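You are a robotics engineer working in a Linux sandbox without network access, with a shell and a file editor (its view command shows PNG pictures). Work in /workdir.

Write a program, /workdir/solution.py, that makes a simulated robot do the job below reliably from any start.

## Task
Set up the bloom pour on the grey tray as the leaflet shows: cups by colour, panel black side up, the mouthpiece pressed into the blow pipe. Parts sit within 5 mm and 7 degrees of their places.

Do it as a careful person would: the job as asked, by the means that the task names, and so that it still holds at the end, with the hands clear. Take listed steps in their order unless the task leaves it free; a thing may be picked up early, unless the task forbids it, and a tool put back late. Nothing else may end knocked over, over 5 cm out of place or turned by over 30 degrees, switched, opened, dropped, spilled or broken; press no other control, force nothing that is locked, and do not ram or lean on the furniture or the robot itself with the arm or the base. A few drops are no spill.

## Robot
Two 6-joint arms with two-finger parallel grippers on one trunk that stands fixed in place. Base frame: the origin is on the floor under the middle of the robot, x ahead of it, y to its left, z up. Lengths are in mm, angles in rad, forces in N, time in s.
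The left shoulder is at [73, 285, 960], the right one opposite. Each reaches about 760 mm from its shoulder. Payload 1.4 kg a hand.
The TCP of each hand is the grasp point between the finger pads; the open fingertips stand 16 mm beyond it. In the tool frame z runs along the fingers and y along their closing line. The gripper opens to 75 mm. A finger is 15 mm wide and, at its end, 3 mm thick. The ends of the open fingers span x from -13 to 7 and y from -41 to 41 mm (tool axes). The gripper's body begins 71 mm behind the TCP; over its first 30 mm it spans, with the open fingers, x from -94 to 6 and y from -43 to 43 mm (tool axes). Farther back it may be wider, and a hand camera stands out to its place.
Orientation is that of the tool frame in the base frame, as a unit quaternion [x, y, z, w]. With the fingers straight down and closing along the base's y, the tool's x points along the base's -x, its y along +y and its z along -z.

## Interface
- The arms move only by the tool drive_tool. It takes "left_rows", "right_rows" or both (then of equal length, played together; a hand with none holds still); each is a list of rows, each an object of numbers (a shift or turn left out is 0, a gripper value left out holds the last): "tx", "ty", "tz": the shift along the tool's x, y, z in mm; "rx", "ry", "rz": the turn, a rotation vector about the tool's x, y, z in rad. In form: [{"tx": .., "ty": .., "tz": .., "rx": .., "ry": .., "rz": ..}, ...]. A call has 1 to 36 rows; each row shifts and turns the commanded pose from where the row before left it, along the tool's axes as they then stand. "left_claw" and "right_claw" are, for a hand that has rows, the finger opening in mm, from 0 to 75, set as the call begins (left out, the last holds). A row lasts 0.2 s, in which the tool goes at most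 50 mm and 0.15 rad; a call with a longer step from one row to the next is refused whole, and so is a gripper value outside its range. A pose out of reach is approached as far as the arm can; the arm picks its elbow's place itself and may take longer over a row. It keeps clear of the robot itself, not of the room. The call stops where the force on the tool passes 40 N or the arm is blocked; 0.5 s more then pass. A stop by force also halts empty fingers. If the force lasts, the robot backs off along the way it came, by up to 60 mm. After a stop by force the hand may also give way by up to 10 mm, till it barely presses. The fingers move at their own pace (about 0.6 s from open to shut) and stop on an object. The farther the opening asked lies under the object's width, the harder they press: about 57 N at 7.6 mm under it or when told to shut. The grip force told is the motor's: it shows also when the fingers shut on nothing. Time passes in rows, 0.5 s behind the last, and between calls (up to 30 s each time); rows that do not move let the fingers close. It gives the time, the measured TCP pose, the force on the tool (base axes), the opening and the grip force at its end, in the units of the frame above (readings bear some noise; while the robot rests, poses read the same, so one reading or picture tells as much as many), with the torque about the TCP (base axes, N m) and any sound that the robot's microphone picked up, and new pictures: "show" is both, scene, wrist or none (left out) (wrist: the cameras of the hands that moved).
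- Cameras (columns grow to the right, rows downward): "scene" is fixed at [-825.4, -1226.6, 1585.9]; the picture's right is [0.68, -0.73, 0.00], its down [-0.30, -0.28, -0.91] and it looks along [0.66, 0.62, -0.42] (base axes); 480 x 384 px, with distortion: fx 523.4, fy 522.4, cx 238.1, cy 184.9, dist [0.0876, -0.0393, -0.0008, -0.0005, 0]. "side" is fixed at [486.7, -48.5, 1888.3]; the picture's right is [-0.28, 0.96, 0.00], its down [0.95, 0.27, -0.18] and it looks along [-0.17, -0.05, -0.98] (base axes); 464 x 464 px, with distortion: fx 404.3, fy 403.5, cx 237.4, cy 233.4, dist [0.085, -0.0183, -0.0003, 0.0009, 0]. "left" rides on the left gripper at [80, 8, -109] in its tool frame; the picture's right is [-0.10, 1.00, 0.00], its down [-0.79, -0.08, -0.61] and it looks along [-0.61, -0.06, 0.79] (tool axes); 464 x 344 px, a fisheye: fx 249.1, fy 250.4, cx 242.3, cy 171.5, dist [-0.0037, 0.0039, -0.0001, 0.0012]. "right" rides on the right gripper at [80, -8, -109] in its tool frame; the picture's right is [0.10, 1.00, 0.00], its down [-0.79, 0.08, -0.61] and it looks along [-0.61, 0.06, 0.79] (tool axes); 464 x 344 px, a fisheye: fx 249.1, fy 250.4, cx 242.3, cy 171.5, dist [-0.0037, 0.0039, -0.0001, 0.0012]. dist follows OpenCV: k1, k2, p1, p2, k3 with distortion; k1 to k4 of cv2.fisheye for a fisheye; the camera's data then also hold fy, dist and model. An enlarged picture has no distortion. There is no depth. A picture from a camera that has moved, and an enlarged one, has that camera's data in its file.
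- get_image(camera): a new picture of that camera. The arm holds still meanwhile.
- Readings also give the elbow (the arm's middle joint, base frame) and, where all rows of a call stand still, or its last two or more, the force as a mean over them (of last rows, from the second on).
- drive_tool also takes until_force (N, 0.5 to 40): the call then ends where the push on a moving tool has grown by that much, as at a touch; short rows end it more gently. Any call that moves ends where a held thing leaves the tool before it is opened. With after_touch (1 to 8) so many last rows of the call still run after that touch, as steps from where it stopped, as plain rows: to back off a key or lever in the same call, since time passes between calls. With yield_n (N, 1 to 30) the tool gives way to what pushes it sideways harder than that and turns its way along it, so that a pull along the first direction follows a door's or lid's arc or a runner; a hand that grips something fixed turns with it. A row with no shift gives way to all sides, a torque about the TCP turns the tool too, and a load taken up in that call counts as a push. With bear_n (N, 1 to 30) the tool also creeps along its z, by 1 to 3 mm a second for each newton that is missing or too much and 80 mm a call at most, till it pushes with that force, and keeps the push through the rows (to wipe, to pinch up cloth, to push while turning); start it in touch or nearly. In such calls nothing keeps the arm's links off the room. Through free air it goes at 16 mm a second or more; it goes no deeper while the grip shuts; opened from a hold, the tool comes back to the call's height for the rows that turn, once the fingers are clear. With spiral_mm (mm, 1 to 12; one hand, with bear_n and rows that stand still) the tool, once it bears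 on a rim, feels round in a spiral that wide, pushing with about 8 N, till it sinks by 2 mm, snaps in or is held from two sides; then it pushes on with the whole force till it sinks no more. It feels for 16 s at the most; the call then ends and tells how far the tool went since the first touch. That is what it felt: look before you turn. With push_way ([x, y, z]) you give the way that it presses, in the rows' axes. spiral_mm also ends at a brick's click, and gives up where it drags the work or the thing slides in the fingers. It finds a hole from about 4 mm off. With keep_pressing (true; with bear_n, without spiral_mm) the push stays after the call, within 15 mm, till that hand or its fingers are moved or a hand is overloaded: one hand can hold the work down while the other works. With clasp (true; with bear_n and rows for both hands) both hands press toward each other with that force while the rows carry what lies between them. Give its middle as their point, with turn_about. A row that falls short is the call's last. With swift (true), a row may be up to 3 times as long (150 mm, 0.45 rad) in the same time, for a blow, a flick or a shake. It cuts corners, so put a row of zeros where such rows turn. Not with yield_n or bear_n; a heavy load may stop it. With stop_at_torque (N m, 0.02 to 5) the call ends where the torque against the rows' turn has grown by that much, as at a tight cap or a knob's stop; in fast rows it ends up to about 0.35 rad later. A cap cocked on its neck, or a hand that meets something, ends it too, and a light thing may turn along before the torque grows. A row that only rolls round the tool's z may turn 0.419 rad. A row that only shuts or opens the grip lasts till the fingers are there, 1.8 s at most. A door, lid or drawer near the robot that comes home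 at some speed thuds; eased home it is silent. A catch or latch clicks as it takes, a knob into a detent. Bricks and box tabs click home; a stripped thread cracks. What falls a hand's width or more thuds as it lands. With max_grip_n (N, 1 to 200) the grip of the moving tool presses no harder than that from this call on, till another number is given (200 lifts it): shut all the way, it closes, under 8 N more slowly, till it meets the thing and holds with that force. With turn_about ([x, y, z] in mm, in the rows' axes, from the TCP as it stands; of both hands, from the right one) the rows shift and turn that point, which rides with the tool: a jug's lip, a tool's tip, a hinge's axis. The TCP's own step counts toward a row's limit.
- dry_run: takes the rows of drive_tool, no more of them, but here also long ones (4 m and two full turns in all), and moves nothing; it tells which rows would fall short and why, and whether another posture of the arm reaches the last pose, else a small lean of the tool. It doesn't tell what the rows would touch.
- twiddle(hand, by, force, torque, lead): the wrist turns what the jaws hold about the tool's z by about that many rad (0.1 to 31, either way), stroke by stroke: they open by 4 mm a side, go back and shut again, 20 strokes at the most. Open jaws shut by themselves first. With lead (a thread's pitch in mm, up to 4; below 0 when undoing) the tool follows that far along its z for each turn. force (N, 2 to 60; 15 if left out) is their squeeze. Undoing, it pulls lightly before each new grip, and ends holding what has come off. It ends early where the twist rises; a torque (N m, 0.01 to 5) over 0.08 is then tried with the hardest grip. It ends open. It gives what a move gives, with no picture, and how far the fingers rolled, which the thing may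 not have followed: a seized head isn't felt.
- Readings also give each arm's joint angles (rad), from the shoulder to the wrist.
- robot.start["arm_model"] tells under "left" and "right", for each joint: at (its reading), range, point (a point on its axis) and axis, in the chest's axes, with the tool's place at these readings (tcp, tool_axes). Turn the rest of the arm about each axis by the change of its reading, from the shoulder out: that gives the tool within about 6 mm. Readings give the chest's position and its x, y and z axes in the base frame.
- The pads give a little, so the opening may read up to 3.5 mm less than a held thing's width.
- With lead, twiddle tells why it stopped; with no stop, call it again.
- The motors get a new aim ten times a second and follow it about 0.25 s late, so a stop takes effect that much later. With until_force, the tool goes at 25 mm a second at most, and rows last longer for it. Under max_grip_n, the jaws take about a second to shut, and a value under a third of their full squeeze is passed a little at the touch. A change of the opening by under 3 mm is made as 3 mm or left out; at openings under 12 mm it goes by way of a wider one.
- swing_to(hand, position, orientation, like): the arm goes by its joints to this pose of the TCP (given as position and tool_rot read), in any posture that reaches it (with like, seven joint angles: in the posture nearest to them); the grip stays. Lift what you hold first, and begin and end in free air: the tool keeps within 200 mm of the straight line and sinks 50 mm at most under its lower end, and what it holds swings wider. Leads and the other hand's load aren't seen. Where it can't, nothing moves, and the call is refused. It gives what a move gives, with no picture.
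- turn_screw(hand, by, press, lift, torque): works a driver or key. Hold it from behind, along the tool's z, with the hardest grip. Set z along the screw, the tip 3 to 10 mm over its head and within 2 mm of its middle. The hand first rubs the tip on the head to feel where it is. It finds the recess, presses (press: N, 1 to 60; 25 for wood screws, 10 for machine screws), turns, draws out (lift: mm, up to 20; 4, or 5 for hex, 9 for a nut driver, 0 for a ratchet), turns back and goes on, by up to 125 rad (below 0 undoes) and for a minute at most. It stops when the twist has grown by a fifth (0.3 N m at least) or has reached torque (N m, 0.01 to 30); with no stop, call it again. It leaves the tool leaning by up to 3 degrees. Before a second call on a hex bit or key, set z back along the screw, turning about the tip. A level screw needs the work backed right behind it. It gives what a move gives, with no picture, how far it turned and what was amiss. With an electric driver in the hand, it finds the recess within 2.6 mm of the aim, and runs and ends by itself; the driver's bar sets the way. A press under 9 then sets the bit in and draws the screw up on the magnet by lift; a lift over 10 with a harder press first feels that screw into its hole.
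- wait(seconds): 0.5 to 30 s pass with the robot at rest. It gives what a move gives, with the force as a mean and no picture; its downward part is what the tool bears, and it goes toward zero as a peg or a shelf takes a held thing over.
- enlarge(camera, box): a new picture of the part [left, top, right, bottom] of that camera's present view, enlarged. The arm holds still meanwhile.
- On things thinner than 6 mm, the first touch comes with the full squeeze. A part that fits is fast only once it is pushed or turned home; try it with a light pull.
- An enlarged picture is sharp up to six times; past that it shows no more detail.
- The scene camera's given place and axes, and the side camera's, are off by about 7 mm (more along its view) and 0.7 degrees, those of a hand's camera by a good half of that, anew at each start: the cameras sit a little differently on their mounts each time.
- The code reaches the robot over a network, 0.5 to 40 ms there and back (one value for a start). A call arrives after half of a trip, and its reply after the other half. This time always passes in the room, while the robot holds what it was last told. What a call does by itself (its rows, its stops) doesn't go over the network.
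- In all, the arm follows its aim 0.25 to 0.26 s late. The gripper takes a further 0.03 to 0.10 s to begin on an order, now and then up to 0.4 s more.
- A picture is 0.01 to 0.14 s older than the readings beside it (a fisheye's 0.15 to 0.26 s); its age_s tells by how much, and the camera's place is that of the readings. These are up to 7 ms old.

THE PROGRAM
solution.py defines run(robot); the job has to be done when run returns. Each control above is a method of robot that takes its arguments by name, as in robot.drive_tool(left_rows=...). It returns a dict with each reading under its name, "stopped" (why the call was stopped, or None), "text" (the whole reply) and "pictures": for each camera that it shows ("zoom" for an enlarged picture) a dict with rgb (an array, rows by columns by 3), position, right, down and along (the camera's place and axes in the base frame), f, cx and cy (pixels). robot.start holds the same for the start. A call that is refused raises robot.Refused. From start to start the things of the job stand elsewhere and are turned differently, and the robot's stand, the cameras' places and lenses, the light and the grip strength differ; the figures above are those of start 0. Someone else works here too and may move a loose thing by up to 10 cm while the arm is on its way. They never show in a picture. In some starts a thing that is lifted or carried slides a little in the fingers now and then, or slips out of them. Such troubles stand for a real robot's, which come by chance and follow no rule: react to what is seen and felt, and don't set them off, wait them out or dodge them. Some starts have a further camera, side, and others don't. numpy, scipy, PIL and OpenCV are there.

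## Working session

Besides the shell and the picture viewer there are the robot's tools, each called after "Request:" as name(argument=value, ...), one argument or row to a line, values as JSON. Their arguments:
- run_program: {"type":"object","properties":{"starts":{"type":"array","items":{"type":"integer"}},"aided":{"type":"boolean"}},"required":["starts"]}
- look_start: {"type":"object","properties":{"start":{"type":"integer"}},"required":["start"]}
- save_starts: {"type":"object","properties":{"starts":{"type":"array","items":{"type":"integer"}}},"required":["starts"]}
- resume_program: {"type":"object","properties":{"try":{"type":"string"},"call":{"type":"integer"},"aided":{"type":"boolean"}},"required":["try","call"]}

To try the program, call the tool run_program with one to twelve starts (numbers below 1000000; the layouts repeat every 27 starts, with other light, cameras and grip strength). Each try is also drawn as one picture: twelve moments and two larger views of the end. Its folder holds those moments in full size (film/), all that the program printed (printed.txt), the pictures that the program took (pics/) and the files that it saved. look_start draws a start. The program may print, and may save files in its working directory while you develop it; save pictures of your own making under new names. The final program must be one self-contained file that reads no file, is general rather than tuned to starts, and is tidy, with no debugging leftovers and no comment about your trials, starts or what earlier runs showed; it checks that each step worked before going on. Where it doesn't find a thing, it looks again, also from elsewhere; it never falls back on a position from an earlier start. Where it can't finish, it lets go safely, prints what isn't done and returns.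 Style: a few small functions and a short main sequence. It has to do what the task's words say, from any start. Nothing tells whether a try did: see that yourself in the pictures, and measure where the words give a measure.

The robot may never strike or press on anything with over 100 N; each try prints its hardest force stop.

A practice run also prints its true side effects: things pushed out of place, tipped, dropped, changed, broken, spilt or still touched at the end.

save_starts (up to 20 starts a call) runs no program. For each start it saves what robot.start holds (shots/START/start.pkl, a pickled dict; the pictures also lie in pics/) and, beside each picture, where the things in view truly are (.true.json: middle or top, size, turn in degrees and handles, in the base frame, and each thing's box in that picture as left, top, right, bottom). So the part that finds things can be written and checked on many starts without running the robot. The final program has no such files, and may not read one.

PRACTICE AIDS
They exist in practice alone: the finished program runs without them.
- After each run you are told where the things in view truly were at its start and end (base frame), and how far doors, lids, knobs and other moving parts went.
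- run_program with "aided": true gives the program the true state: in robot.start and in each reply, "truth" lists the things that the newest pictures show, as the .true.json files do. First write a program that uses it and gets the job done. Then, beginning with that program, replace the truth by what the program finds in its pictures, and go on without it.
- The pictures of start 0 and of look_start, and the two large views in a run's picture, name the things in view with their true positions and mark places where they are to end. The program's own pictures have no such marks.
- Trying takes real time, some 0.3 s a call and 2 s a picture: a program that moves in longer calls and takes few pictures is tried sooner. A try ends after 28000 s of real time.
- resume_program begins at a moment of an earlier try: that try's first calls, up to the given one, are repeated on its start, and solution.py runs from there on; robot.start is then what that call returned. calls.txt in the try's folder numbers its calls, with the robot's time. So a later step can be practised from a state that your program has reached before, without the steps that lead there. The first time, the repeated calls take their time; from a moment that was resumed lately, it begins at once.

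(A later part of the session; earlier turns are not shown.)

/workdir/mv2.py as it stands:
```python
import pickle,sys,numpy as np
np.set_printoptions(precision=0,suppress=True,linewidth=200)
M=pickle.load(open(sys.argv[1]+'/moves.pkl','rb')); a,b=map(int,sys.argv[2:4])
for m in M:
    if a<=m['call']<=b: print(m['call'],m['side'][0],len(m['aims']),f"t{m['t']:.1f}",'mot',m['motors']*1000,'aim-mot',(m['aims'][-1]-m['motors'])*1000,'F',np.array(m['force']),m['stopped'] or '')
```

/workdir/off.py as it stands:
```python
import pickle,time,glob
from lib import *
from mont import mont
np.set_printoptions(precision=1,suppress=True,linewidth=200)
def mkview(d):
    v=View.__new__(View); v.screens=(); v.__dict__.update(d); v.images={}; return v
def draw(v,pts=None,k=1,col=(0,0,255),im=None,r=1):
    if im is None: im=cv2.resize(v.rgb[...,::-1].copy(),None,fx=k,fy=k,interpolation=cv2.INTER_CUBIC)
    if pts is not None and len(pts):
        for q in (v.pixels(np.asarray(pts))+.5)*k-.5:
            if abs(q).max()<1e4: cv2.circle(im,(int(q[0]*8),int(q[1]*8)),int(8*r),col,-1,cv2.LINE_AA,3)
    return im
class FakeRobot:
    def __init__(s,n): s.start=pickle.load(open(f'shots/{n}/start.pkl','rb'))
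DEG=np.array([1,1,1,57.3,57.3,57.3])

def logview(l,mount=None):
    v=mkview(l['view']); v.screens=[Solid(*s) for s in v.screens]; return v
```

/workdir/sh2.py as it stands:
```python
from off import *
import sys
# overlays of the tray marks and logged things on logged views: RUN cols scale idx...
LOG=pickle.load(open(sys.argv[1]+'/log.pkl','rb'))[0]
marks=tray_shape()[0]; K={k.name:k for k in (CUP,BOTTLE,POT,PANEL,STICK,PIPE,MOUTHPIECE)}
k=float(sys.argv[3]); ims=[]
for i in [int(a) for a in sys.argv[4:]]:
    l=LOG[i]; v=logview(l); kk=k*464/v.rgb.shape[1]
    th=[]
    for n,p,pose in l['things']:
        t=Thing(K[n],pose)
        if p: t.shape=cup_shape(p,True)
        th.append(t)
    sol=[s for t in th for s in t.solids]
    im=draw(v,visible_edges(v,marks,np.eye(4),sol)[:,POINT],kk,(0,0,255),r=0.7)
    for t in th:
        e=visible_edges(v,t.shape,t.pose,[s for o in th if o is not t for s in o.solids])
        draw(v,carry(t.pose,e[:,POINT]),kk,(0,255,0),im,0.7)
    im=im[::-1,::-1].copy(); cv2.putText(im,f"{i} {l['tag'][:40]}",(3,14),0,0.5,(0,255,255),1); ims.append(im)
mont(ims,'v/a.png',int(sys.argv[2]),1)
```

```bash
cd /workdir && cat src/d_hand.py; cat src/c_vision.py
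```

```text
# ---------------------------------------------------------------- one arm with its gripper and camera

TRAY_GUESS = (390.0, 70.0, 729.0)
PLATFORM = Solid(box((-300, -430, 797), (162, 430, 859)))
BACKLASH = np.array([3.0, 1.0, 1.0, 1.5, 2.5, 2.7]) / 1000
TRIM_SHARES = np.array([1.5, 1.0, 1.0, 10.0, 10.0, 3.0]) / 1000
STIFFNESS, FIRMEST_PUSH = np.array([80, 80, 80, 10, 10, 10]) * 1000, 30
STRETCHED = 1.1
STRIDES = np.cumsum([3, 4, 6] + [8] * 30)
ROW_KEYS = ("tx", "ty", "tz", "rx", "ry", "rz")

# What the arm's model may be off by: joint zeros, the shoulder's place and tilt, the gripper's seat,
# the lengths of the long links, and a small part of the joint angles that changes with every move.
ZEROS, PLACE, TILT, FLANGE, STRETCH, PLAY = (slice(*span) for span in itertools.pairwise((0, 6, 9, 11, 17, 19, 25)))
MODEL_DOUBT = np.r_[0.08, 0.03, 0.03, 0.045, 0.035, 0.035, 120, 160, 20, 0.008, 0.008,
                    2, 2, 3, 0.006, 0.006, 0.006, 3, 3, np.full(6, 0.002)]


def usual_leads(angles):
    """How far (rad) an aim has to lie below or above each joint to move it against friction, which grows with its load."""
    reach, level = np.hypot(*forward(angles)[:2, 3]) / 100, abs(np.sin(angles[1:4].sum()))
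    return np.array([[-7, -5.7 * reach, -19, -11 - 8 * level, -13, -10], [7, 4.0 * reach, 13, 10 + 8 * level, 12, 10]]) / 1000


class Hand:
    """Moves the tool to true poses in the tray's frame, and learns the arm's errors from pictures."""

    def __init__(self, robot, side):
        self.robot, self.side = robot, side
        self.sign = 1 if side == "left" else -1
        self.shoulder = np.add(robot.start["chest position"], (60, 300 * self.sign, 0))
        self.errors, self.covariance = np.zeros(len(MODEL_DOUBT)), np.diag(MODEL_DOUBT ** 2)
        self.reply = robot.start
        self.aim = self.angles = self.motor_angles()
        self.leads = usual_leads(self.angles)
        picture = robot.start["pictures"][side]
        camera = shift(picture["position"] - self.shoulder)
        camera[:3, :3] = Rotation.from_matrix(np.c_[picture["right"], picture["down"], picture["along"]]).as_matrix()
        self.mount = inverse(forward(self.angles)) @ camera
        self.lens = View(picture, camera, gripper_shape(75).at(inverse(self.mount)))
        self.held, self.hold = None, None

    def motor_angles(self):
        angles = np.delete(self.reply[f"{self.side}_joint angles"], 2) - (0, 0, 0, 0, np.pi / 2, 0)
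        return angles * (-self.sign, 1, 1, 1, -self.sign, -self.sign)

    @property
    def gap(self):
        return self.reply[f"{self.side}_finger_gap"]

    @property
    def squeeze(self):
        return self.reply[f"{self.side}_grasp_force"]

    def grips(self):
        """Tells whether the fingers still hold their thing; the reading of a light grip flickers, so it is repeated."""
        if not self.held or not max(0.4, self.held.kind.width - 6) < self.gap < self.held.kind.width + 3:
            return False
        for _ in range(3):
            if self.squeeze > 0.4:
                return True
            self.reply = self.robot.wait(seconds=0.5)
        return False

    def false_alarm(self, stopped):
        """The robot takes a light grip for a lost one now and then."""
        return "left the tool" in stopped and self.grips()

    def root(self, errors):
        tilt = errors[..., TILT]
        return shift(self.shoulder - TRAY_GUESS + errors[..., PLACE]) @ turn(0, tilt[..., 0]) @ turn(1, tilt[..., 1])

    def pose_for(self, errors):
        flange = forward(self.angles + errors[..., ZEROS] + errors[..., PLAY], errors[..., STRETCH])
        return self.root(errors) @ flange @ moved_by(errors[..., FLANGE])

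    @property
    def pose(self):
        return self.pose_for(self.errors)

    @property
    def camera(self):
        return self.pose @ self.mount

    def angles_for(self, poses):
        errors = self.errors
        flange = inverse(self.root(errors)) @ poses @ inverse(moved_by(errors[FLANGE]))
        return backward(flange, errors[STRETCH]) - errors[ZEROS] - errors[PLAY]

    def own(self, position, yaw, pitch):
        """A tool pose given from the shoulder, with y and yaw (degrees) counted away from the other arm."""
        mirrored = np.multiply(position, (1, self.sign, 1))
        return self.root(self.errors) @ shift(mirrored) @ pointing(*np.radians([yaw * self.sign, pitch]))

    @property
    def rest(self):
        """Out of the other arm's way, as far as the wall on the left allows."""
        return self.own((220, 0, 60), 0, 25) if self.side == "left" else self.own((195, 105, 60), 28, 25)

    def balls(self, angles, gap):
        """Centres and radii of balls that fill the lower arm and the gripper."""
        return arm_balls(self.root(self.errors), angles + self.errors[ZEROS], gap)

    def guard_room(self, angles, gap):
        """The room (mm) before the robot's own guard would keep the arm off its platform or its shoulder."""
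        centres, radii = arm_balls(np.eye(4), angles, gap)
        margins = np.where((radii > 11) & (radii < 14), 15, 9)
        margins[-len(CAMERA_BALLS):] = 2
        platform = PLATFORM.distance(centres + self.shoulder) - margins
        shoulder = np.linalg.norm(centres - np.clip(centres, -100 * Z, 20 * Z), axis=2) - np.interp(centres[..., 2], (-65, -25), (45, 68))
        return (np.minimum(platform, shoulder) - radii).min(1)

    # -- moving

    def play(self, aims, **options):
        """Sends joint aims as rows, split where a row would be too long; returns why the robot stopped early, if it did."""
        for _ in range(3):
            steps = step_between(forward(np.array([self.aim, *aims[:-1]])), forward(np.array(aims)))
            counts = np.ceil(np.linalg.norm(steps.reshape(-1, 2, 3), axis=2) / (48, 0.14)).max(1).clip(1).astype(int)
            aims = np.vstack([np.linspace(a, b, n + 1)[1:] for a, b, n in zip([self.aim, *aims], aims, counts)])
        for first in range(0, len(aims), 36):
            part = np.vstack([self.aim, aims[first:first + 36]])
            rows = [dict(zip(ROW_KEYS, step.tolist())) for step in step_between(forward(part[:-1]), forward(part[1:]))]
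            self.reply = self.robot.drive_tool(**{f"{self.side}_rows": rows}, **options)
            self.follow_readings(part)
            if stopped := self.reply["stopped"] or ("out of reach" in self.reply["text"] and "out of reach"):
                self.aim = self.motor_angles()
                self.slacken()
                return stopped
        return None

    def swing(self, aim):
        """Gives the joints aims close by, and exactly so: rows miss them by what the elbow makes of a millimetre."""
        tool = shift(self.shoulder) @ forward(aim)
        with contextlib.suppress(self.robot.Refused):
            self.reply = self.robot.swing_to(hand=self.side, position=tool[:3, 3].tolist(), like=self.reply[f"{self.side}_joint angles"],
                                             orientation=Rotation.from_matrix(tool[:3, :3]).as_quat().tolist())
            self.follow_readings(np.array([self.aim, aim]))

    def slacken(self):
        """Makes the present pose the commanded one, whatever the robot has made of the command."""
        self.swing(self.motor_angles())

    def follow_readings(self, aims):
        """Takes in the new joint readings; a link trails its motor by the backlash."""
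        motors, before = self.motor_angles(), self.angles
        trailing = before
        for aim in aims:
            trailing = np.clip(trailing, aim - self.leads[1], aim - self.leads[0])
        way = np.sign(aims[-1] - trailing) * (np.abs(aims - aims[-1]).max(0) > 3 * self.leads[1])
        self.angles = np.clip(np.where(way, motors - way * BACKLASH, before), motors - BACKLASH, motors + BACKLASH)
        self.aim = aims[-1]
        kept = np.exp(-np.abs(self.angles - before).sum() / 0.3)
        scale = np.ones(len(self.errors))
        scale[PLAY] = kept
        self.errors, self.covariance = self.errors * scale, self.covariance * np.outer(scale, scale)
        self.covariance += np.diag((1 - scale ** 2) * MODEL_DOUBT ** 2)

    def move(self, *waypoints, pace=30.0, rests=3):
        """Goes along straight lines, `pace` mm a row, each joint's aim leading it by what its friction takes."""
        poses = []
        for a, b in itertools.pairwise([self.pose, *waypoints]):
            count = int(way_length(a, b) / pace) + 1
            poses.extend(between(a, b, np.arange(1, count + 1) / count))
        path = self.angles_for(np.array(poses))
        if joint_room(path).min() < min(-0.02, joint_room(self.angles) - 0.02):
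            raise NoWay(f"the {self.side} arm cannot reach")
        lead, aims = self.aim - self.angles, []
        for before, angles in itertools.pairwise([self.angles, *path]):
            self.leads = usual_leads(angles)
            lead = np.clip(lead + 8 * (angles - before), *self.leads)
            aims.append(np.clip(angles + lead, JOINT_LOW, JOINT_HIGH))
        stopped = self.play(aims + aims[-1:] * rests)
        self.leads *= 0.75
        self.learn_leads(path[-1], np.abs(self.aim - self.angles) > self.leads[1])
        return stopped

    def learn_leads(self, wanted, pushed):
        """What a pushed joint falls short or overshoots corrects its lead, up to twice the usual one."""
        side = (self.aim > self.angles).astype(int), np.arange(6)
        self.leads[side] = np.where(pushed, self.aim - wanted + 0.6 * (wanted - self.angles), self.leads[side])
        most = 2 * usual_leads(self.angles)
        self.leads = np.clip(self.leads, most * [[1], [0]], most * [[0], [1]])

    def nudge(self, angles):
        """One short step of the joints that are off."""
        off = angles - self.angles
        pushed = np.abs(off) > 0.0012
        aim = np.where(pushed, angles + np.where(off > 0, self.leads[1], self.leads[0]), self.aim).clip(JOINT_LOW, JOINT_HIGH)
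        before, exact = self.angles, aim[2] < STRETCHED
        if exact:
            self.swing(aim)
        stopped = self.play([aim] if exact else [aim, aim])
        stuck = pushed & (np.abs(self.angles - before) < 0.0005)
        self.leads += 0.002 * stuck * [-1 * (off < 0), off > 0]
        self.learn_leads(angles, pushed & (np.abs(off) > 0.004) | pushed & ~stuck)
        return stopped

    def trimmed(self, miss, point):
        """Joint angles that shift a point of the tool's frame a little, mostly by the wrist, whose steps are finest."""
        nudged = carry(forward(self.angles + self.errors[ZEROS] + 1e-5 * np.eye(7, 6)), [point])[:, 0]
        slopes = (nudged[:6] - nudged[6]).T / 1e-5
        gain = slopes.T * TRIM_SHARES[:, None] ** 2
        return self.angles + gain @ np.linalg.solve(slopes @ gain + np.diag([0.05, 0.05, 2]), miss)

    def close_in(self, goal, tolerance, point):
        angles, height = self.angles_for(goal), max(2.5, tolerance + 1)
        for _ in range(7):
            stopped = self.nudge(angles)
            if stopped and "blocked" not in stopped and not self.false_alarm(stopped):
                return False
            miss = (carry(goal, [point]) - carry(self.pose, [point]))[0]
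            if np.linalg.norm(miss[:2]) < tolerance and abs(miss[2]) < height:
                return True
            fine = np.linalg.norm(miss[:2]) < 3.5 and abs(miss[2]) < height
            angles = self.trimmed(miss, point) if fine else self.angles_for(goal)
        return np.linalg.norm(miss) < tolerance + 2

    def within_reach(self, goal, point):
        """The goal or, where the joints cannot take it, a pose that has the point there but is turned less."""
        poses = between(goal, self.pose, np.linspace(0, 1, 9))
        poses[:, :3, 3] += carry(goal, [point]) - carry(poses, [point])[:, 0]
        return poses[joint_room(self.angles_for(poses)).clip(max=0).argmax()]

    def creep(self, goal, tolerance=3.0, point=np.zeros(3), on_the_way=3.0):
        """Goes straight in short steps, each held to the line by the readings; tells whether it got there.

        The tolerances (mm) are for a point of the tool's frame. What blocks the way feels only a few newtons.
        """
        start, goal = self.pose, self.within_reach(goal, point)
        if joint_room(self.angles_for(goal)) < min(0, joint_room(self.angles)) - 0.015:
            return False
        length = way_length(start, goal)
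        for gone in STRIDES[STRIDES < length - 1.5]:
            if not self.close_in(between(start, goal, gone / length), on_the_way, point):
                return False
        return self.close_in(goal, tolerance, point)

    def thread(self, poses, room):
        """Follows close-set poses, step by step where the room (mm) is narrow; returns why it stopped, if it did."""
        for narrow, part in itertools.groupby(range(len(poses)), lambda k: room[k] < 11):
            part = poses[list(part)]
            if not narrow and (stopped := self.move(*part[::-3][::-1])):
                return stopped
            if narrow and not all(self.close_in(pose, 3, self.hold[:3, 3]) and self.grips() for pose in part):
                return "held up in a narrow place"
        return None

    def press_home(self):
        """Pushes down harder and harder; tells whether something snapped home or has had the firmest push.

        Each joint is given just its share of the force, since any push to the side would slide the tray.
        """
        start, trim, force, snapped_at = self.pose, 0, 0, np.inf
        while force < min(FIRMEST_PUSH, snapped_at + 4) and np.linalg.norm((self.pose - start)[:2, 3]) < 6:
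            force += 2
            wanted = self.angles_for(raised(start, (self.pose - start)[2, 3]))
            trim += 0.6 * (wanted - self.angles)
            levers = (forward(wanted + 1e-5 * np.eye(6)) - forward(wanted))[:, 2, 3] / 1e-5
            aim = wanted + trim - force * levers / STIFFNESS
            stopped = self.play([(self.aim + aim) / 2, aim, aim])
            if "snap" in self.reply["text"]:
                snapped_at = force
            if stopped:
                break
        self.play([*np.linspace(self.aim, self.angles_for(raised(self.pose, 0.25 * force)), 6)[1:]])
        return snapped_at < np.inf or force == FIRMEST_PUSH

    def grip(self, opening, force=200):
        """Sets the fingers to a whole number of millimetres, with the arm's joints slack."""
        self.leads = 0.75 * usual_leads(self.angles)
        self.slacken()
        self.play([self.aim] * 3, max_grip_n=force, **{f"{self.side}_claw": float(round(opening))})

    # -- seeing

    def sees(self, points):
        """Which points of the tool's frame lie within the camera's picture."""
        self.lens.pose = self.mount
        return self.lens.holds(self.lens.pixels(points))

    def picture(self, around=None):
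        """The camera's view; with points given, an enlargement of the part that shows them."""
        gripper = gripper_shape(self.gap).at(inverse(self.mount))
        if around is None:
            return View(self.robot.get_image(camera=self.side)["pictures"][self.side], self.camera, gripper)
        self.lens.pose = self.camera
        pixels = self.lens.pixels(np.asarray(around))
        half = np.clip(np.ptp(pixels, axis=0).max() / 2 + 8, 39, 170)
        middle = np.clip((pixels.min(0) + pixels.max(0)) / 2, half, self.lens.size - half - 1)
        box = [int(round(edge)) for edge in (*(middle - half), *(middle + half))]
        return View(self.robot.enlarge(camera=self.side, box=box)["pictures"]["zoom"], self.camera, gripper)

    def find_fingers(self):
        """Measures where the camera sits on the gripper; tells whether that worked."""
        view, fingers, here = self.picture(), gripper_shape(self.gap), np.eye(4)
        view.pose, view.screens = self.mount, ()
        steps = np.array([(*offset, 0, 0, 0) for offset in itertools.product(np.arange(-15, 15.1, 1.5), repeat=3)])
        starts = steps[np.argsort(-pose_scores([view], fingers, here, steps, (), 1))[:4]]
        fit = max((Fit([view], fingers, here, doubt(4, 0.3), (), FINE[2:], start) for start in starts), key=lambda fit: fit.seen)
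        if fit.good:
            self.mount = inverse(fit.pose) @ self.mount
        return fit.good

    def sensitivity(self):
        """How the tray would seem to move for each error of the model."""
        nudged = self.pose_for(self.errors + 1e-5 * np.eye(len(self.errors)))
        return step_between(np.eye(4), self.pose @ inverse(nudged)).T / 1e-5

    def learn(self, weight, pull, noise):
        """A Kalman update from what a fit tells about the tray's seeming pose."""
        slopes = self.sensitivity()
        gain = self.covariance @ slopes.T @ np.linalg.inv(np.eye(6) + weight @ (slopes @ self.covariance @ slopes.T + noise))
        self.errors = self.errors + gain @ pull
        self.covariance = self.covariance - gain @ weight @ slopes @ self.covariance
        self.covariance = (self.covariance + self.covariance.T) / 2

    def calibrate(self, views, landmarks, others, noise):
        """Corrects the model by landmarks in views just taken; `noise` is the doubt about their places.

        Where they fit clearly better with more play in the joints, the model is trusted that much less.
        """
        slopes, loosened = self.sensitivity(), self.covariance.copy()
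        loosened[PLAY, PLAY] += 0.005 ** 2 * np.eye(6)
        for view in views:
            view.pose = self.camera
        fit = best_fit(views, landmarks, np.eye(4), slopes @ self.covariance @ slopes.T + noise, others)
        if fit.expected > 100 and fit.share < 0.7:
            loose = best_fit(views, landmarks, np.eye(4), slopes @ loosened @ slopes.T + noise, others)
            if loose.good and loose.seen * loose.share > 1.25 * fit.seen * fit.share:
                fit, self.covariance = loose, loosened
        if fit.good:
            self.learn(fit.weight, fit.pull, noise + np.outer(fit.step, fit.step) * 0.01)
        return fit


FIT_NOISE = doubt(0.15, 0.04)

# ---------------------------------------------------------------- fitting outlines to pictures

FINE, WIDE = (3.0, 2.0, 1.2, 0.8, 0.5, 0.4), (8.0, 6.0, 4.0, 3.0, 2.0, 1.2, 0.8, 0.5)


class View:
    """A picture, its lens, the camera's pose, and in the camera's frame the robot's parts that screen it."""

    def __init__(self, picture, pose, screens=()):
        self.screens = screens
        self.rgb = picture["rgb"]
        self.images = {}
        self.focal = np.array([picture["f"], picture.get("fy", picture["f"])])
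        self.middle = np.array([picture["cx"], picture["cy"]])
        self.fisheye = picture["dist"] if picture.get("model") == "fisheye" else None
        self.size = np.array(self.rgb.shape[1::-1])
        self.pose = pose

    def pixels(self, points):
        local = (points - self.pose[:3, 3]) @ self.pose[:3, :3]
        if self.fisheye is None:
            scale = 1 / np.maximum(local[..., 2], 1e-3)
        else:
            radius = np.hypot(local[..., 0], local[..., 1]) + 1e-9
            angle = np.arctan2(radius, local[..., 2])
            scale = angle * np.polyval([*self.fisheye[::-1], 1], angle ** 2) / radius
        return local[..., :2] * scale[..., None] * self.focal + self.middle

    def scale(self, points):
        """Pixels for each mm at these points."""
        return self.focal[0] / np.median(np.linalg.norm(points - self.pose[:3, 3], axis=1))

    def holds(self, pixels, border=3):
        return ((pixels > border) & (pixels < self.size - 1 - border)).all(-1)

    def shows(self, points, border=3):
        screened = hidden(carry(inverse(self.pose), points), np.zeros(3), self.screens, 1.0)
        return self.holds(self.pixels(points), border) & ~screened

    def colours(self, pixels, blur=1.15):
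        if blur not in self.images:
            self.images[blur] = cv2.GaussianBlur(self.rgb.astype(np.float32), (0, 0), 0.6 * blur)
        grid = np.clip(pixels, -9, 2000).astype(np.float32).reshape(-1, pixels.shape[-2], 2)
        parts = [cv2.remap(self.images[blur], grid[k:k + 30000], None, cv2.INTER_LINEAR, borderMode=cv2.BORDER_REPLICATE)
                 for k in range(0, len(grid), 30000)]
        return np.concatenate(parts).reshape(pixels.shape[:-1] + (3,))

    def trace(self, edges):
        """Pixels of edge points and the directions across the edges, pointing out of the thing."""
        points = edges[..., POINT]
        pixels = self.pixels(points)
        along = unit(self.pixels(points + 0.1 * edges[..., ALONG]) - pixels)
        across = along[..., ::-1] * (1, -1)
        outward = self.pixels(points + 0.1 * edges[..., OUTWARD]) - pixels
        return pixels, across * np.where((across * outward).sum(-1, keepdims=True) < 0, -1, 1)

    def find_edges(self, edges, spread):
        """For each edge point: the offset (px) of the likeliest edge in the picture, and whether there is one."""
        pixels, across = self.trace(edges)
        reach = int(2.5 * spread) + 2
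        offsets = np.arange(-reach, reach + 0.1, 0.5)
        line = pixels[:, None] + offsets[:, None] * across[:, None]
        beside = across[:, None, ::-1] * (1, -1)
        profile = sum(self.colours(line + k * beside) for k in (-1, 0, 1)) / 3
        step = contrast(profile[:, :-2] - profile[:, 2:], edges[:, None, TONE])
        low, mid, high = step[:, :-2], step[:, 1:-1], step[:, 2:]
        merit = np.where((mid >= low) & (mid > high) & (mid > FAINTEST_EDGE), mid, 0) ** 0.5
        merit = merit * np.exp(-0.5 * (offsets[2:-2] / spread) ** 2)
        best = (np.arange(len(edges)), merit.argmax(1))
        fine = 0.25 * (low - high)[best] / np.minimum((low - 2 * mid + high)[best], -1e-6)
        found = merit[best] > 0
        return np.where(found, offsets[2:-2][best[1]] + fine, 0), found, across


FAINTEST_EDGE = 2.0


def contrast(difference, tone):
    """A colour step in the expected sense, or its plain size where no sense is expected."""
    return np.where(tone.any(-1), (difference * tone).sum(-1), np.linalg.norm(difference, axis=-1) / 1.7)


def hidden(points, eye, solids, margin):
    """Which points have one of the solids between them and the eye."""
    blocked = np.zeros(len(points), bool)
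    balls = np.array([solid.ball for solid in solids]).reshape(-1, 4) - (*eye, -2)
    passing = (balls[:, :3] ** 2).sum(1) - (unit(points - eye) @ balls[:, :3].T) ** 2 < balls[:, 3] ** 2
    for solid, near in zip(solids, passing.T):
        if near.any():
            start = points[near] @ solid.planes[:, :3].T + solid.planes[:, 3] - margin
            slope = solid.planes @ np.r_[eye, 1] - margin - start
            cut = -start / np.where(np.abs(slope) < 1e-9, 1e-9, slope)
            enter, leave = np.where(slope < 0, cut, 0).max(1), np.where(slope >= 0, cut, 1).min(1)
            blocked[near] |= np.maximum(enter, 0) < leave
    return blocked


def visible_edges(view, shape, pose, others):
    """The shape's edges that this view should show, in the shape's own frame."""
    eye = (inverse(pose) @ view.pose)[:3, 3]
    edges = shape.outline(eye)
    edges = edges[view.shows(carry(pose, edges[:, POINT]))]
    edges = edges[~hidden(edges[:, POINT], eye, shape.solids, -0.4)]
    return edges[~hidden(carry(pose, edges[:, POINT]), view.pose[:3, 3], others, 0.8)]


class Fit:
    """Moves a shape from a guessed pose until its outline lies on the edges in the views.

    `doubt` is the covariance of the guess in the shape's frame; `others` are solids that may hide it.
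    The result holds the pose, the share of the outline that was seen, and what the edges tell.
    """

    def __init__(self, views, shape, guess, doubt, others=(), spreads=FINE, start=np.zeros(6)):
        self.pose, self.step = guess @ moved_by(start), start
        prior = np.linalg.inv(doubt)
        for count, spread in enumerate(spreads):
            if count % 2 == 0:
                outlines = [visible_edges(view, shape, self.pose, others) for view in views]
            rows = [self.measure(view, edges, guess, spread) for view, edges in zip(views, outlines) if len(edges)]
            if not rows:
                self.expected = self.seen = self.share = 0
                return
            slopes, offsets, found, widths = (np.concatenate(part) for part in zip(*rows))
            offsets = offsets + slopes @ self.step
            for _ in range(4):
                trust = found / (1 + ((offsets - slopes @ self.step) / widths) ** 2) ** 2
                weighted = slopes.T * trust / (1 + 3 * widths ** 2)
                self.weight, self.pull = weighted @ slopes, weighted @ offsets
                self.step = np.linalg.solve(self.weight + prior, self.pull)
            self.pose = guess @ moved_by(self.step)
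        self.expected, self.seen = len(trust), int((trust > 0.25).sum())
        self.share = self.seen / self.expected

    @property
    def good(self):
        return self.seen > 20 and self.share > 0.5

    @property
    def refuted(self):
        return self.expected > 70 and self.share < 0.35

    def measure(self, view, edges, guess, spread):
        points = carry(self.pose, edges[:, POINT])
        width = max(1.0, spread * view.scale(points))
        offsets, found, across = view.find_edges(placed(edges, self.pose), width)
        nudged = guess @ moved_by(self.step + 1e-4 * np.eye(6))
        slopes = ((view.pixels(carry(nudged, edges[:, POINT])) - view.pixels(points)) * across).sum(-1).T / 1e-4
        return slopes, offsets, found, np.full(len(edges), 0.7 * width)


def doubt(shifts, turns):
    """A covariance from standard deviations in mm and degrees."""
    return np.diag(np.r_[np.broadcast_to(shifts, 3), np.radians(np.broadcast_to(turns, 3))] ** 2)


def match_scores(view, edges, blur, offsets=np.zeros((1, 3))):
    """How well placed edges match the picture, summed over each set of edges or for each offset; `blur` in px."""
    across = blur * view.trace(edges)[1]
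    pixels = view.pixels(edges[..., POINT] + offsets[:, None])
    step, drift = (contrast(view.colours(pixels - way, blur) - view.colours(pixels + way, blur), edges[..., TONE])
                   for way in (across, across[..., ::-1] * (1, -1)))
    return ((step - np.abs(drift)) / (np.hypot(step, drift) + 8) * view.holds(pixels)).sum(-1)


def pose_scores(views, shape, pose, steps, others, grain):
    """How well the shape matches at each step from the pose, judged with a blur of `grain` mm."""
    scores = np.zeros(len(steps))
    for view in views:
        edges = visible_edges(view, shape, pose, others)
        if len(edges):
            sparse = edges[::len(edges) // 90 + 1]
            blur = max(1.2, round(grain * view.scale(carry(pose, sparse[:, POINT]))))
            scores += match_scores(view, placed(sparse, pose @ moved_by(steps)), blur) * len(edges) / len(sparse)
    return scores


def best_fit(views, shape, guess, spread, others):
    """A fit near the guess or, where that is poor, a clearly better one from the best of many poses farther off."""
    fits = [Fit(views, shape, guess, spread, others)]
    if fits[0].share < 0.7 and fits[0].expected > 20:
        steps = np.random.default_rng(0).multivariate_normal(np.zeros(6), 6 * spread, 2500)
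        for start in steps[np.argsort(-pose_scores(views, shape, guess, steps, others, 2.5))[:3]]:
            fits.append(Fit(views, shape, guess, 6 * spread, others, start=start))
    return max(fits, key=lambda each: each.seen * each.share * (1.3 if each is fits[0] else 1))


def grid_offsets(half_x, half_y, step):
    x, y = np.meshgrid(np.arange(-half_x, half_x + 0.1, step), np.arange(-half_y, half_y + 0.1, step))
    return np.stack([x.ravel(), y.ravel(), 0 * x.ravel()], 1)
```

```bash
cd /workdir && sed -n 1,200p runs/075_start41/dbg.txt | cut -c1-220 | sed -n 1,75p; python mv2.py runs/075_start41 120 200 | cut -c1-150 | head -70; sed -n 305,316p src/f_find.py
```

```text
  #1 cal l 621/0.87 [-0.1  0.1 -0.   0.2  0.1 -0.1]
  #2 cal l 674/0.88 [-1.1 -1.5  1.1  0.1  0.2  0.2]
  #3 cal l 628/0.87 [-3.6  0.7 -4.   0.   0.3 -0. ]
  #4 cal l 388/0.83 [-3.1  0.4 -0.5  0.1  0.1 -0.1]
  #5 cal l 544/0.85 [ 4.5  2.3 -1.8  0.2 -0.1  0.1]
  #6 cal l 399/0.80 [-0.4 -0.7  0.7 -0.1 -0.  -0. ]
  #7 cal l 119/0.72 [ 2.1  2.2  0.6  0.1 -0.1  0.1]
  #9 cal r 458/0.89 [-0.1  0.2  0.   0.   0.1 -0.1]
  #10 cal r 672/0.84 [-4.5  6.8  0.9  0.6  0.5  0. ]
  #11 cal r 625/0.89 [ 1.7  4.   4.   0.2 -0.2  0.2]
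  #12 cal r 574/0.84 [ 0.2 -0.2  0.5  0.   0.  -0. ]
  #13 cal r 477/0.71 [ 0.7 -3.2 -2.8 -0.4 -0.  -0. ]
  #14 cal r 528/0.74 [ 0.3 -0.8 -1.1 -0.1 -0.  -0. ]
  #15 cal r 301/0.66 [ 1.  -2.2 -1.7 -0.3  0.  -0.1]
== call 34 t165 left purple cup [ -50.3 -225.2] -> [112.   0.   5.] cost 10 yaw -45 pitch 20 h 52
  grip 68 -> 68.0 0.1N z 290.3
  #17 cal l 160/0.94 [-0.4 -1.1 -0.1 -0.1 -0.  -0. ]
  #17 cal2 l 884/0.89 [-0.1 -0.4  0.2 -0.3  0.1 -0. ]
  #17 refit purple cup 299/0.79 [-0.   0.   0.1 -0.  -0.   0. ] -> [ -49.6 -225.4    0.5] yaw 0 lean 0.1 
  creep 6mm n2  [0.1 0.2 1.7] w0.3 f3 
  creep 42mm n9  [ 0.5 -0.1 -0.2] w3.9 f9 
  #18 refit purple cup 177/0.93 [ 0. -0. -0.  0.  0. -0.] -> [ -50.7 -225.3   -0.2] yaw -0 lean 0.0 
  creep 2mm n2  [0.3 0.2 0.4] w0.4 f5 
  grip 0 -> 48.7 19.9N z 52.4
  took 48.7 19.9N z 52
  creep 35mm n8  [-0.8  0.2  0.4] w3.8 f4 
  #20 cal l 349/0.64 [ 0.2 -0.1 -0.7  0.   0.   0. ]
  #20 hold 301/0.84 [-1.7  0.1 -0.6  0.1 -0.2 -0.2] 
  creep 24mm n24  [1.1 1.1 0.7] w2.2 f8 
  #22 cal l 321/0.75 [ 1.7  1.   0.7  0.  -0.2  0.1]
  #22 hold 292/0.82 [ 0.   0.  -0.1 -0.1 -0.1 -0.1] 
  creep 3mm n2  [0.  0.  1.9] w0.3 f3 
  creep 10mm n6  [1.4 0.3 0.6] w1.7 f2 
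  creep 11mm n6  [-0.2  0.8 -0. ] w0.8 f5 
  grip 62 -> 61.7 0.1N z 55.3
  creep 0mm n2  [ 0. -0.  0.] w0.0 f0 g61.7/0.1
  creep 22mm n8  [ 1.  -0.6  0.8] w1.3 f9 g61.7/0.2
  #24 cal l 353/0.73 [ 0.9 -0.6  0.4 -0.  -0.2 -0. ]
  #24 refit purple cup 249/0.78 [-0.  0.  0.  0.  0.  0.] -> [112.2   1.6   4.9] yaw 0 lean 0.1 
  PUT purple cup misfit [1.6 0.4]
== call 122 t315 left black cup [ -50.2 -304.8] -> [112. 126.   5.] cost 11 yaw -29 pitch 30 h 52
  grip 68 -> 67.6 0.1N z 293.9
  #26 cal l 75/0.83 [ 0.3  0.4  0.6  0.  -0.1  0. ]
  #26 cal2 l 595/0.81 [-1.2 -1.1  0.2 -0.3  0.1 -0. ]
  #26 refit black cup 320/0.84 [-0.  -0.   0.  -0.  -0.  -0.1] -> [ -49.7 -305.7   -0. ] yaw 0 lean 0.2 
  creep 5mm n4  [-0.4  0.6 -1. ] w1.9 f2 
  creep 39mm n14  [ 0.4 -1.7  1. ] w2.3 f6 
  #27 refit black cup 178/0.93 [-0.1  0.   0.  -0.   0.  -0. ] -> [ -50.3 -306.7    1.2] yaw 0 lean 0.3 
  creep 1mm n4  [ 0.6 -0.1 -0.6] w1.4 f7 
  grip 0 -> 48.5 18.9N z 52.7
  took 48.5 18.9N z 53
  creep 35mm n18  [ 0.  -0.8  1.3] w2.8 f10 
  #29 cal l 308/0.59 [ 0.7  0.3  0.   0.  -0.1  0. ]
  #29 hold 287/0.79 [ 0.2  0.1  0.1 -0.5 -0.   0.2] 
  creep 10mm n4  [-1.1  0.3 -0.5] w1.2 f3 
  #31 cal l 277/0.57 [-0.5  0.3  0.2 -0.   0.1  0.1]
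  #31 hold 289/0.80 [-0. -0.  0. -0.  0. -0.] 
  creep 3mm n4  [ 0.  -0.2 -0.9] w3.6 f1 
  creep 7mm n2  [ 0.2 -0.1 -0.4] w0.6 f3 
  creep 10mm n3  [1.4 0.  1.4] w1.4 f2 
  grip 62 -> 62.6 0.1N z 57.2
  creep 0mm n1  [ 0.2 -0.   0.1] w0.0 f1 g62.6/0.0
  creep 23mm n5  [-0.5  1.   0.2] w1.8 f8 g62.6/0.1
  #33 cal l 339/0.64 [ 0.8  0.8  0.2  0.  -0.1  0.1]
  #33 refit black cup 250/0.78 [ 0.   0.  -0.   0.   0.   2.5] -> [112.5 125.7   4.8] yaw -0 lean 0.1 
  PUT black cup misfit [0.6 0.4]
== call 200 t428 left pink cup [-125.  -304.9] -> [112. -63.   5.] cost 11 yaw -60 pitch 30 h 52
  grip 68 -> 68.5 0.1N z 294.1
  #35 cal l 4/1.00 [ 0.2 -1.   0.1 -0.1 -0.  -0.1]
  #35 cal2 l 504/0.63 [-0.9 -1.4  0.1 -0.2  0.   0. ]
  #35 refit pink cup 255/0.67 [-0.   0.   0.   0.   0.   0.1] -> [-125.  -307.4    0. ] yaw 2 lean 0.1 
  RELOCATE yellow cup
  #36 cal r 531/0.83 [-2.3 -0.5 -0.9 -0.   0.2  0.1]
  #36 refit yellow cup 25/0.18 [ 8.5 11.7  0.2 -0.1  0.1  0.6] -> [-125.1 -225.1   -0.5] yaw 1 lean 0.0 
  #37 cal r 453/0.85 [ 0.6  0.5  0.6  0.1 -0.1  0. ]
122 l 14 t173.6 mot [ -19. -442. 2035. 1157.  -36.   17.] aim-mot [ 13.  -1. -31.  40. -11.  -8.] F [-1. -0. -3.] 
123 l 2 t175.2 mot [ -19. -442. 2032. 1176.  -35.   14.] aim-mot [  0.   0.   3. -19.  -1.   3.] F [-1. -0. -0.] 
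124 l 4 t176.5 mot [ -17. -442. 2032. 1173.  -35.   14.] aim-mot [ -2.   0.   3. -16.  -1.   3.] F [ 0. -1.  1.] 
125 l 21 t181.1 mot [-986.  972. 1056.  709. -253. -401.] aim-mot [ -3.  23. -15.   9.  11.  11.] F [-6.  9.  0.] 
128 l 2 t182.0 mot [-981.  972. 1059.  702. -251. -391.] aim-mot [  5.  28.   9. -16.  14.  11.] F [-1. -1.  2.] 
129 l 2 t182.7 mot [-981.  972. 1059.  696. -249. -389.] aim-mot [  5.  28.   9. -10.  12.   9.] F [-0. -2.  2.] 
130 l 2 t183.4 mot [-979.  977. 1059.  691. -249. -386.] aim-mot [  7.  31.   9. -13.  18.  14.] F [-0. -1.  2.] 
131 l 2 t184.2 mot [-977.  984. 1059.  691. -246. -386.] aim-mot [  5.  24.   9. -13.  15.  14.] F [-1.  1.  1.] 
132 l 2 t184.9 mot [-976.  993. 1051.  695. -241. -386.] aim-mot [  5.  26. -19. -17.  10.  13.] F [-6.  9.  1.] 
133 l 2 t185.6 mot [-976.  997. 1049.  695. -241. -386.] aim-mot [  5.  22. -17. -17.  10.  13.] F [-7. 10.  1.] 
134 l 2 t186.4 mot [-974. 1002. 1044.  689. -244. -379.] aim-mot [  5.  29. -24. -16. -12.  10.] F [-6.  9. -0.] 
135 l 2 t187.1 mot [-974. 1004. 1042.  686. -248. -380.] aim-mot [  5.  27. -22. -13.  -8.  11.] F [-6.  7.  1.] 
136 l 2 t187.8 mot [-972. 1026. 1023.  686. -248. -379.] aim-mot [  5.  28. -26. -15.  -8.  10.] F [-7.  9.  0.] 
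137 l 2 t188.6 mot [-972. 1026. 1019.  686. -248. -379.] aim-mot [  5.  28. -22. -15.  -8.  10.] F [-6.  9.  1.] 
138 l 2 t189.3 mot [-970. 1054.  997.  682. -244. -379.] aim-mot [  6.  30. -28. -16.  17.  15.] F [-6.  8.  1.] 
139 l 2 t190.0 mot [-969. 1056.  997.  677. -241. -379.] aim-mot [  5.  28. -28. -11.  14.  15.] F [-6.  7.  2.] 
140 l 2 t190.8 mot [-965. 1086.  960.  682. -237. -368.] aim-mot [  5.  29. -25.  10.  12.  10.] F [-7.  8.  0.] 
141 l 2 t191.5 mot [-965. 1087.  960.  682. -235. -368.] aim-mot [  5.  28. -25.  10.  10.  10.] F [-6.  8.  0.] 
142 l 2 t192.2 mot [-962. 1115.  935.  686. -237. -368.] aim-mot [  5.  31. -31.   6. -12.  10.] F [-7. 10.  1.] 
143 l 2 t193.0 mot [-962. 1121.  920.  686. -239. -367.] aim-mot [  5.  25. -16.   6. -10.   9.] F [-6.  9.  2.] 
144 l 2 t193.7 mot [-962. 1129.  913.  688. -239. -368.] aim-mot [  5.  25. -15. -21. -10.  10.] F [-7. 10.  2.] 
145 l 2 t194.4 mot [-962. 1129.  916.  677. -237. -368.] aim-mot [  5.  25. -18. -10. -12.  10.] F [-4.  5.  0.] 
147 l 2 t195.2 mot [-960. 1124.  923.  674. -239. -367.] aim-mot [  3. -22.   5.  19. -10.   9.] F [ 3. -5. -2.] 
148 l 2 t196.0 mot [-960. 1124.  923.  675. -239. -367.] aim-mot [  3. -22.   5.  18. -10.   9.] F [ 4. -7. -1.] 
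149 l 2 t196.7 mot [-960. 1124.  923.  677. -235. -367.] aim-mot [  3. -22.   5.  16.  19.   9.] F [ 4. -6. -1.] 
150 l 2 t197.4 mot [-960. 1124.  923.  677. -228. -367.] aim-mot [  3. -22.   5.  16.  12.   9.] F [ 4. -6. -1.] 
151 l 2 t198.2 mot [-962. 1124.  922.  677. -228. -368.] aim-mot [2. 0. 1. 0. 0. 1.] F [ 2. -4.  0.] 
152 l 4 t200.3 mot [-962. 1126.  920.  679. -228. -368.] aim-mot [ 2. -2.  3. -2.  0.  1.] F [ 0. -2.  0.] 
153 l 2 t201.1 mot [-962. 1127.  915.  684. -228. -368.] aim-mot [  2. -30. -12.  11.   0.   1.] F [-2.  3. -2.] 
154 l 2 t201.8 mot [-962. 1124.  916.  691. -228. -368.] aim-mot [  2. -27. -13.   4.   0.   1.] F [ 2. -4. -3.] 
155 l 2 t202.5 mot [-962. 1126.  913.  696. -228. -368.] aim-mot [  2. -38. -15.   8.   0.   1.] F [-2.  2. -4.] 
156 l 2 t203.2 mot [-962. 1126.  913.  700. -228. -368.] aim-mot [  2. -38. -15.   4.   0.   1.] F [-1.  1. -4.] 
157 l 2 t204.0 mot [-960. 1126.  911.  700. -228. -368.] aim-mot [  0. -44. -14. -14.   0.   1.] F [-1. -0. -4.] 
158 l 2 t204.7 mot [-960. 1126.  911.  700. -228. -368.] aim-mot [  0. -44. -14. -14.   0.   1.] F [-0.  1. -3.] 
159 l 2 t205.4 mot [-962. 1122.  908.  700. -228. -368.] aim-mot [  2. -46. -11. -16.   0.   1.] F [-1.  1. -4.] 
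160 l 2 t206.2 mot [-962. 1115.  909.  698. -228. -368.] aim-mot [  2. -39. -12. -14.   0.   1.] F [ 2. -3. -2.] 
161 l 2 t206.9 mot [-962. 1105.  911.  698. -228. -368.] aim-mot [  2. -37. -23.  22.   0.   1.] F [ 1. -2. -4.] 
162 l 2 t207.6 mot [-960. 1103.  906.  710. -228. -368.] aim-mot [  0. -35. -18.  10.   0.   1.] F [-1.  2. -3.] 
163 l 2 t208.3 mot [-962. 1101.  902.  726. -228. -368.] aim-mot [  2. -41. -29.  19.   0.   1.] F [-0. -0. -5.] 
164 l 2 t209.1 mot [-962. 1098.  901.  730. -228. -368.] aim-mot [  2. -38. -28.  15.   0.   1.] F [-1.  1. -4.] 
165 l 2 t209.8 mot [-960. 1098.  892.  737. -228. -368.] aim-mot [  0. -39. -27.  13.   0.   1.] F [-1.  1. -5.] 
166 l 2 t210.5 mot [-960. 1098.  890.  738. -228. -368.] aim-mot [  0. -39. -25.  12.   0.   1.] F [-1.  1. -3.] 
167 l 2 t211.3 mot [-960. 1093.  864.  766. -228. -368.] aim-mot [  0. -45. -14.   8.   0.   1.] F [-1.  2. -4.] 
168 l 2 t212.1 mot [-962. 1089.  859.  770. -228. -368.] aim-mot [  2. -41.  -9.   4.   0.   1.] F [ 2. -2. -4.] 
169 l 2 t212.8 mot [-960. 1080.  862.  771. -228. -367.] aim-mot [  0. -38.  10.  17.   0.   0.] F [ 4. -6. -2.] 
170 l 2 t213.6 mot [-960. 1079.  864.  778. -228. -367.] aim-mot [  0. -37.   8.  10.   0.   0.] F [ 5. -7. -3.] 
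171 l 21 t218.1 mot [ -17.  810. 1401.  555.  215.  466.] aim-mot [ -1.  17. -19.   8.  19.  11.] F [-9. -0. -0.] 
174 l 3 t219.7 mot [ -17.  819. 1396.  557.  225.  468.] aim-mot [ -1.  15. -14. -22.  11.   9.] F [-8. -1.  0.] 
175 l 3 t220.6 mot [ -21.  820. 1400.  543.  225.  469.] aim-mot [ -6.  21.  14. -25.  16.   8.] F [1. 0. 2.] 
176 l 3 t221.5 mot [ -23.  831. 1403.  532.  231.  469.] aim-mot [ -6.  20.  14. -27.  17.   8.] F [0. 1. 2.] 
177 l 3 t222.4 mot [ -24.  833. 1403.  532.  234.  469.] aim-mot [ -5.  18.  14. -27.  19.   8.] F [0. 0. 3.] 
180 l 3 t223.9 mot [ -24.  836. 1408.  515.  239.  469.] aim-mot [ -5.  18.  17. -25.  14.  11.] F [0. 1. 2.] 
181 l 3 t224.8 mot [ -24.  836. 1410.  527.  231.  471.] aim-mot [-5. 18. 15.  5. -9.  9.] F [-1. -0. -0.] 
182 l 3 t225.8 mot [ -24.  836. 1414.  525.  231.  469.] aim-mot [ -5.  18.  11. -31.  -9.  11.] F [-2.  0.  2.] 
183 l 3 t226.7 mot [ -24.  836. 1414.  513.  231.  469.] aim-mot [ -5.  18.  11. -25.  -9.  11.] F [1. 0. 1.] 
184 l 3 t227.6 mot [ -24.  838. 1421.  504.  231.  469.] aim-mot [ -5.  22.  12. -25.  -9.  11.] F [0. 1. 2.] 
185 l 3 t228.5 mot [ -24.  850. 1421.  492.  231.  469.] aim-mot [ -5.  20.  12. -24.  -9.  11.] F [0. 1. 3.] 
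186 l 3 t229.5 mot [ -24.  853. 1426.  482.  231.  469.] aim-mot [ -5.  22.  11. -23.  -9.  11.] F [1. 1. 2.] 
187 l 3 t230.4 mot [ -24.  862. 1429.  471.  231.  469.] aim-mot [ -5.  22.  11. -22.  -9.  11.] F [ 2. -0.  2.] 
188 l 3 t231.3 mot [ -24.  866. 1429.  464.  231.  469.] aim-mot [ -5.  23.  13. -21. -11.  11.] F [0. 0. 2.] 
189 l 2 t232.1 mot [ -24.  866. 1429.  463.  231.  469.] aim-mot [0. 0. 0. 1. 0. 0.] F [-0. -1.  1.] 
190 l 4 t233.4 mot [ -23.  866. 1429.  463.  231.  469.] aim-mot [-1.  0.  0.  1.  0.  0.] F [-0.  1.  0.] 
191 l 3 t234.3 mot [ -24.  866. 1429.  463.  231.  469.] aim-mot [0. 0. 0. 1. 0. 0.] F [ 1. -1.  0.] 
192 l 3 t235.2 mot [ -19.  864. 1431.  469.  231.  469.] aim-mot [  5. -30.  13.   9.   0.   8.] F [ 5. -2. -2.] 
193 l 3 t236.2 mot [ -16.  845. 1440.  471.  234.  471.] aim-mot [  6. -29.  15.  12.  10.  10.] F [ 8. -1. -2.] 
194 l 3 t237.1 mot [ -12.  824. 1457.  471.  236.  476.] aim-mot [  7. -29.  12.  22.  12.  11.] F [ 7. -0. -2.] 
195 l 3 t238.0 mot [  -7.  803. 1466.  492.  236.  478.] aim-mot [  7. -33.  17.  20.  16.  14.] F [ 7. -1. -2.] 
196 l 3 t238.9 mot [  -5.  792. 1475.  497.  236.  478.] aim-mot [  6. -29.  14.  18.  19.  17.] F [ 8. -1. -3.] 
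197 l 6 t240.5 mot [   7.  728. 1503.  532.  241.  490.] aim-mot [  5. -28.  18.  11.  16.  13.] F [ 7. -0. -1.] 
200 l 13 t244.0 mot [  -5. -440. 2032. 1145.  -26.   40.] aim-mot [-14.  -4. -27.  54. -22. -32.] F [-3.  0. -2.] 
    hands = sorted(bench.hands, key=lambda hand: -hand.sign * spot[1])
    looks = [(hands[0], spot)] * 3 + [(hand, (x, y * hand.sign)) for hand in hands for y in (300, 60) for x in (-70, 70)]
    for count, (hand, at) in enumerate(looks):
        bench.park(bench.other(hand))
        views.append(look_over(bench, hand, at, 100, views, thing))
        within = 170 if count < 3 else 1000
        if (any(found_at(bench, views, thing, pose) for pose in hints or [thing.pose])
                or count and any(found_at(bench, views, thing, pose, True) for pose in sightings(bench, views, thing, within))
                or count == 2 and thing.place and not is_gone(bench, views, thing)):
            bench.unexplored = []
            return
    raise Lost(f"the {thing} was not found again")
```

```bash
cd /workdir && ls runs/075_start41 runs/075_start41/film | head -40; cat runs/075_start41/printed.txt | tail -20 | cut -c1-200; python sh2.py runs/075_start41 3 1.0 24 25 26 27 28 29 30 31 32 33 34 35
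```

```text
runs/075_start41:
calls.txt
dbg.txt
film
film.png
log.pkl
moves.pkl
pics
printed.txt
solution.py
state122.pkl
state200.pkl
state34.pkl

runs/075_start41/film:
00_0s.png
01_21s.png
02_42s.png
03_69s.png
04_111s.png
05_131s.png
06_154s.png
07_183s.png
08_218s.png
09_276s.png
10_328s.png
11_370s.png
Giving up: the yellow cup was not found again
Not done: cup, bottle, pot, panel, stick, pipe, mouthpiece
real 603 cpu 103 rss 313
```

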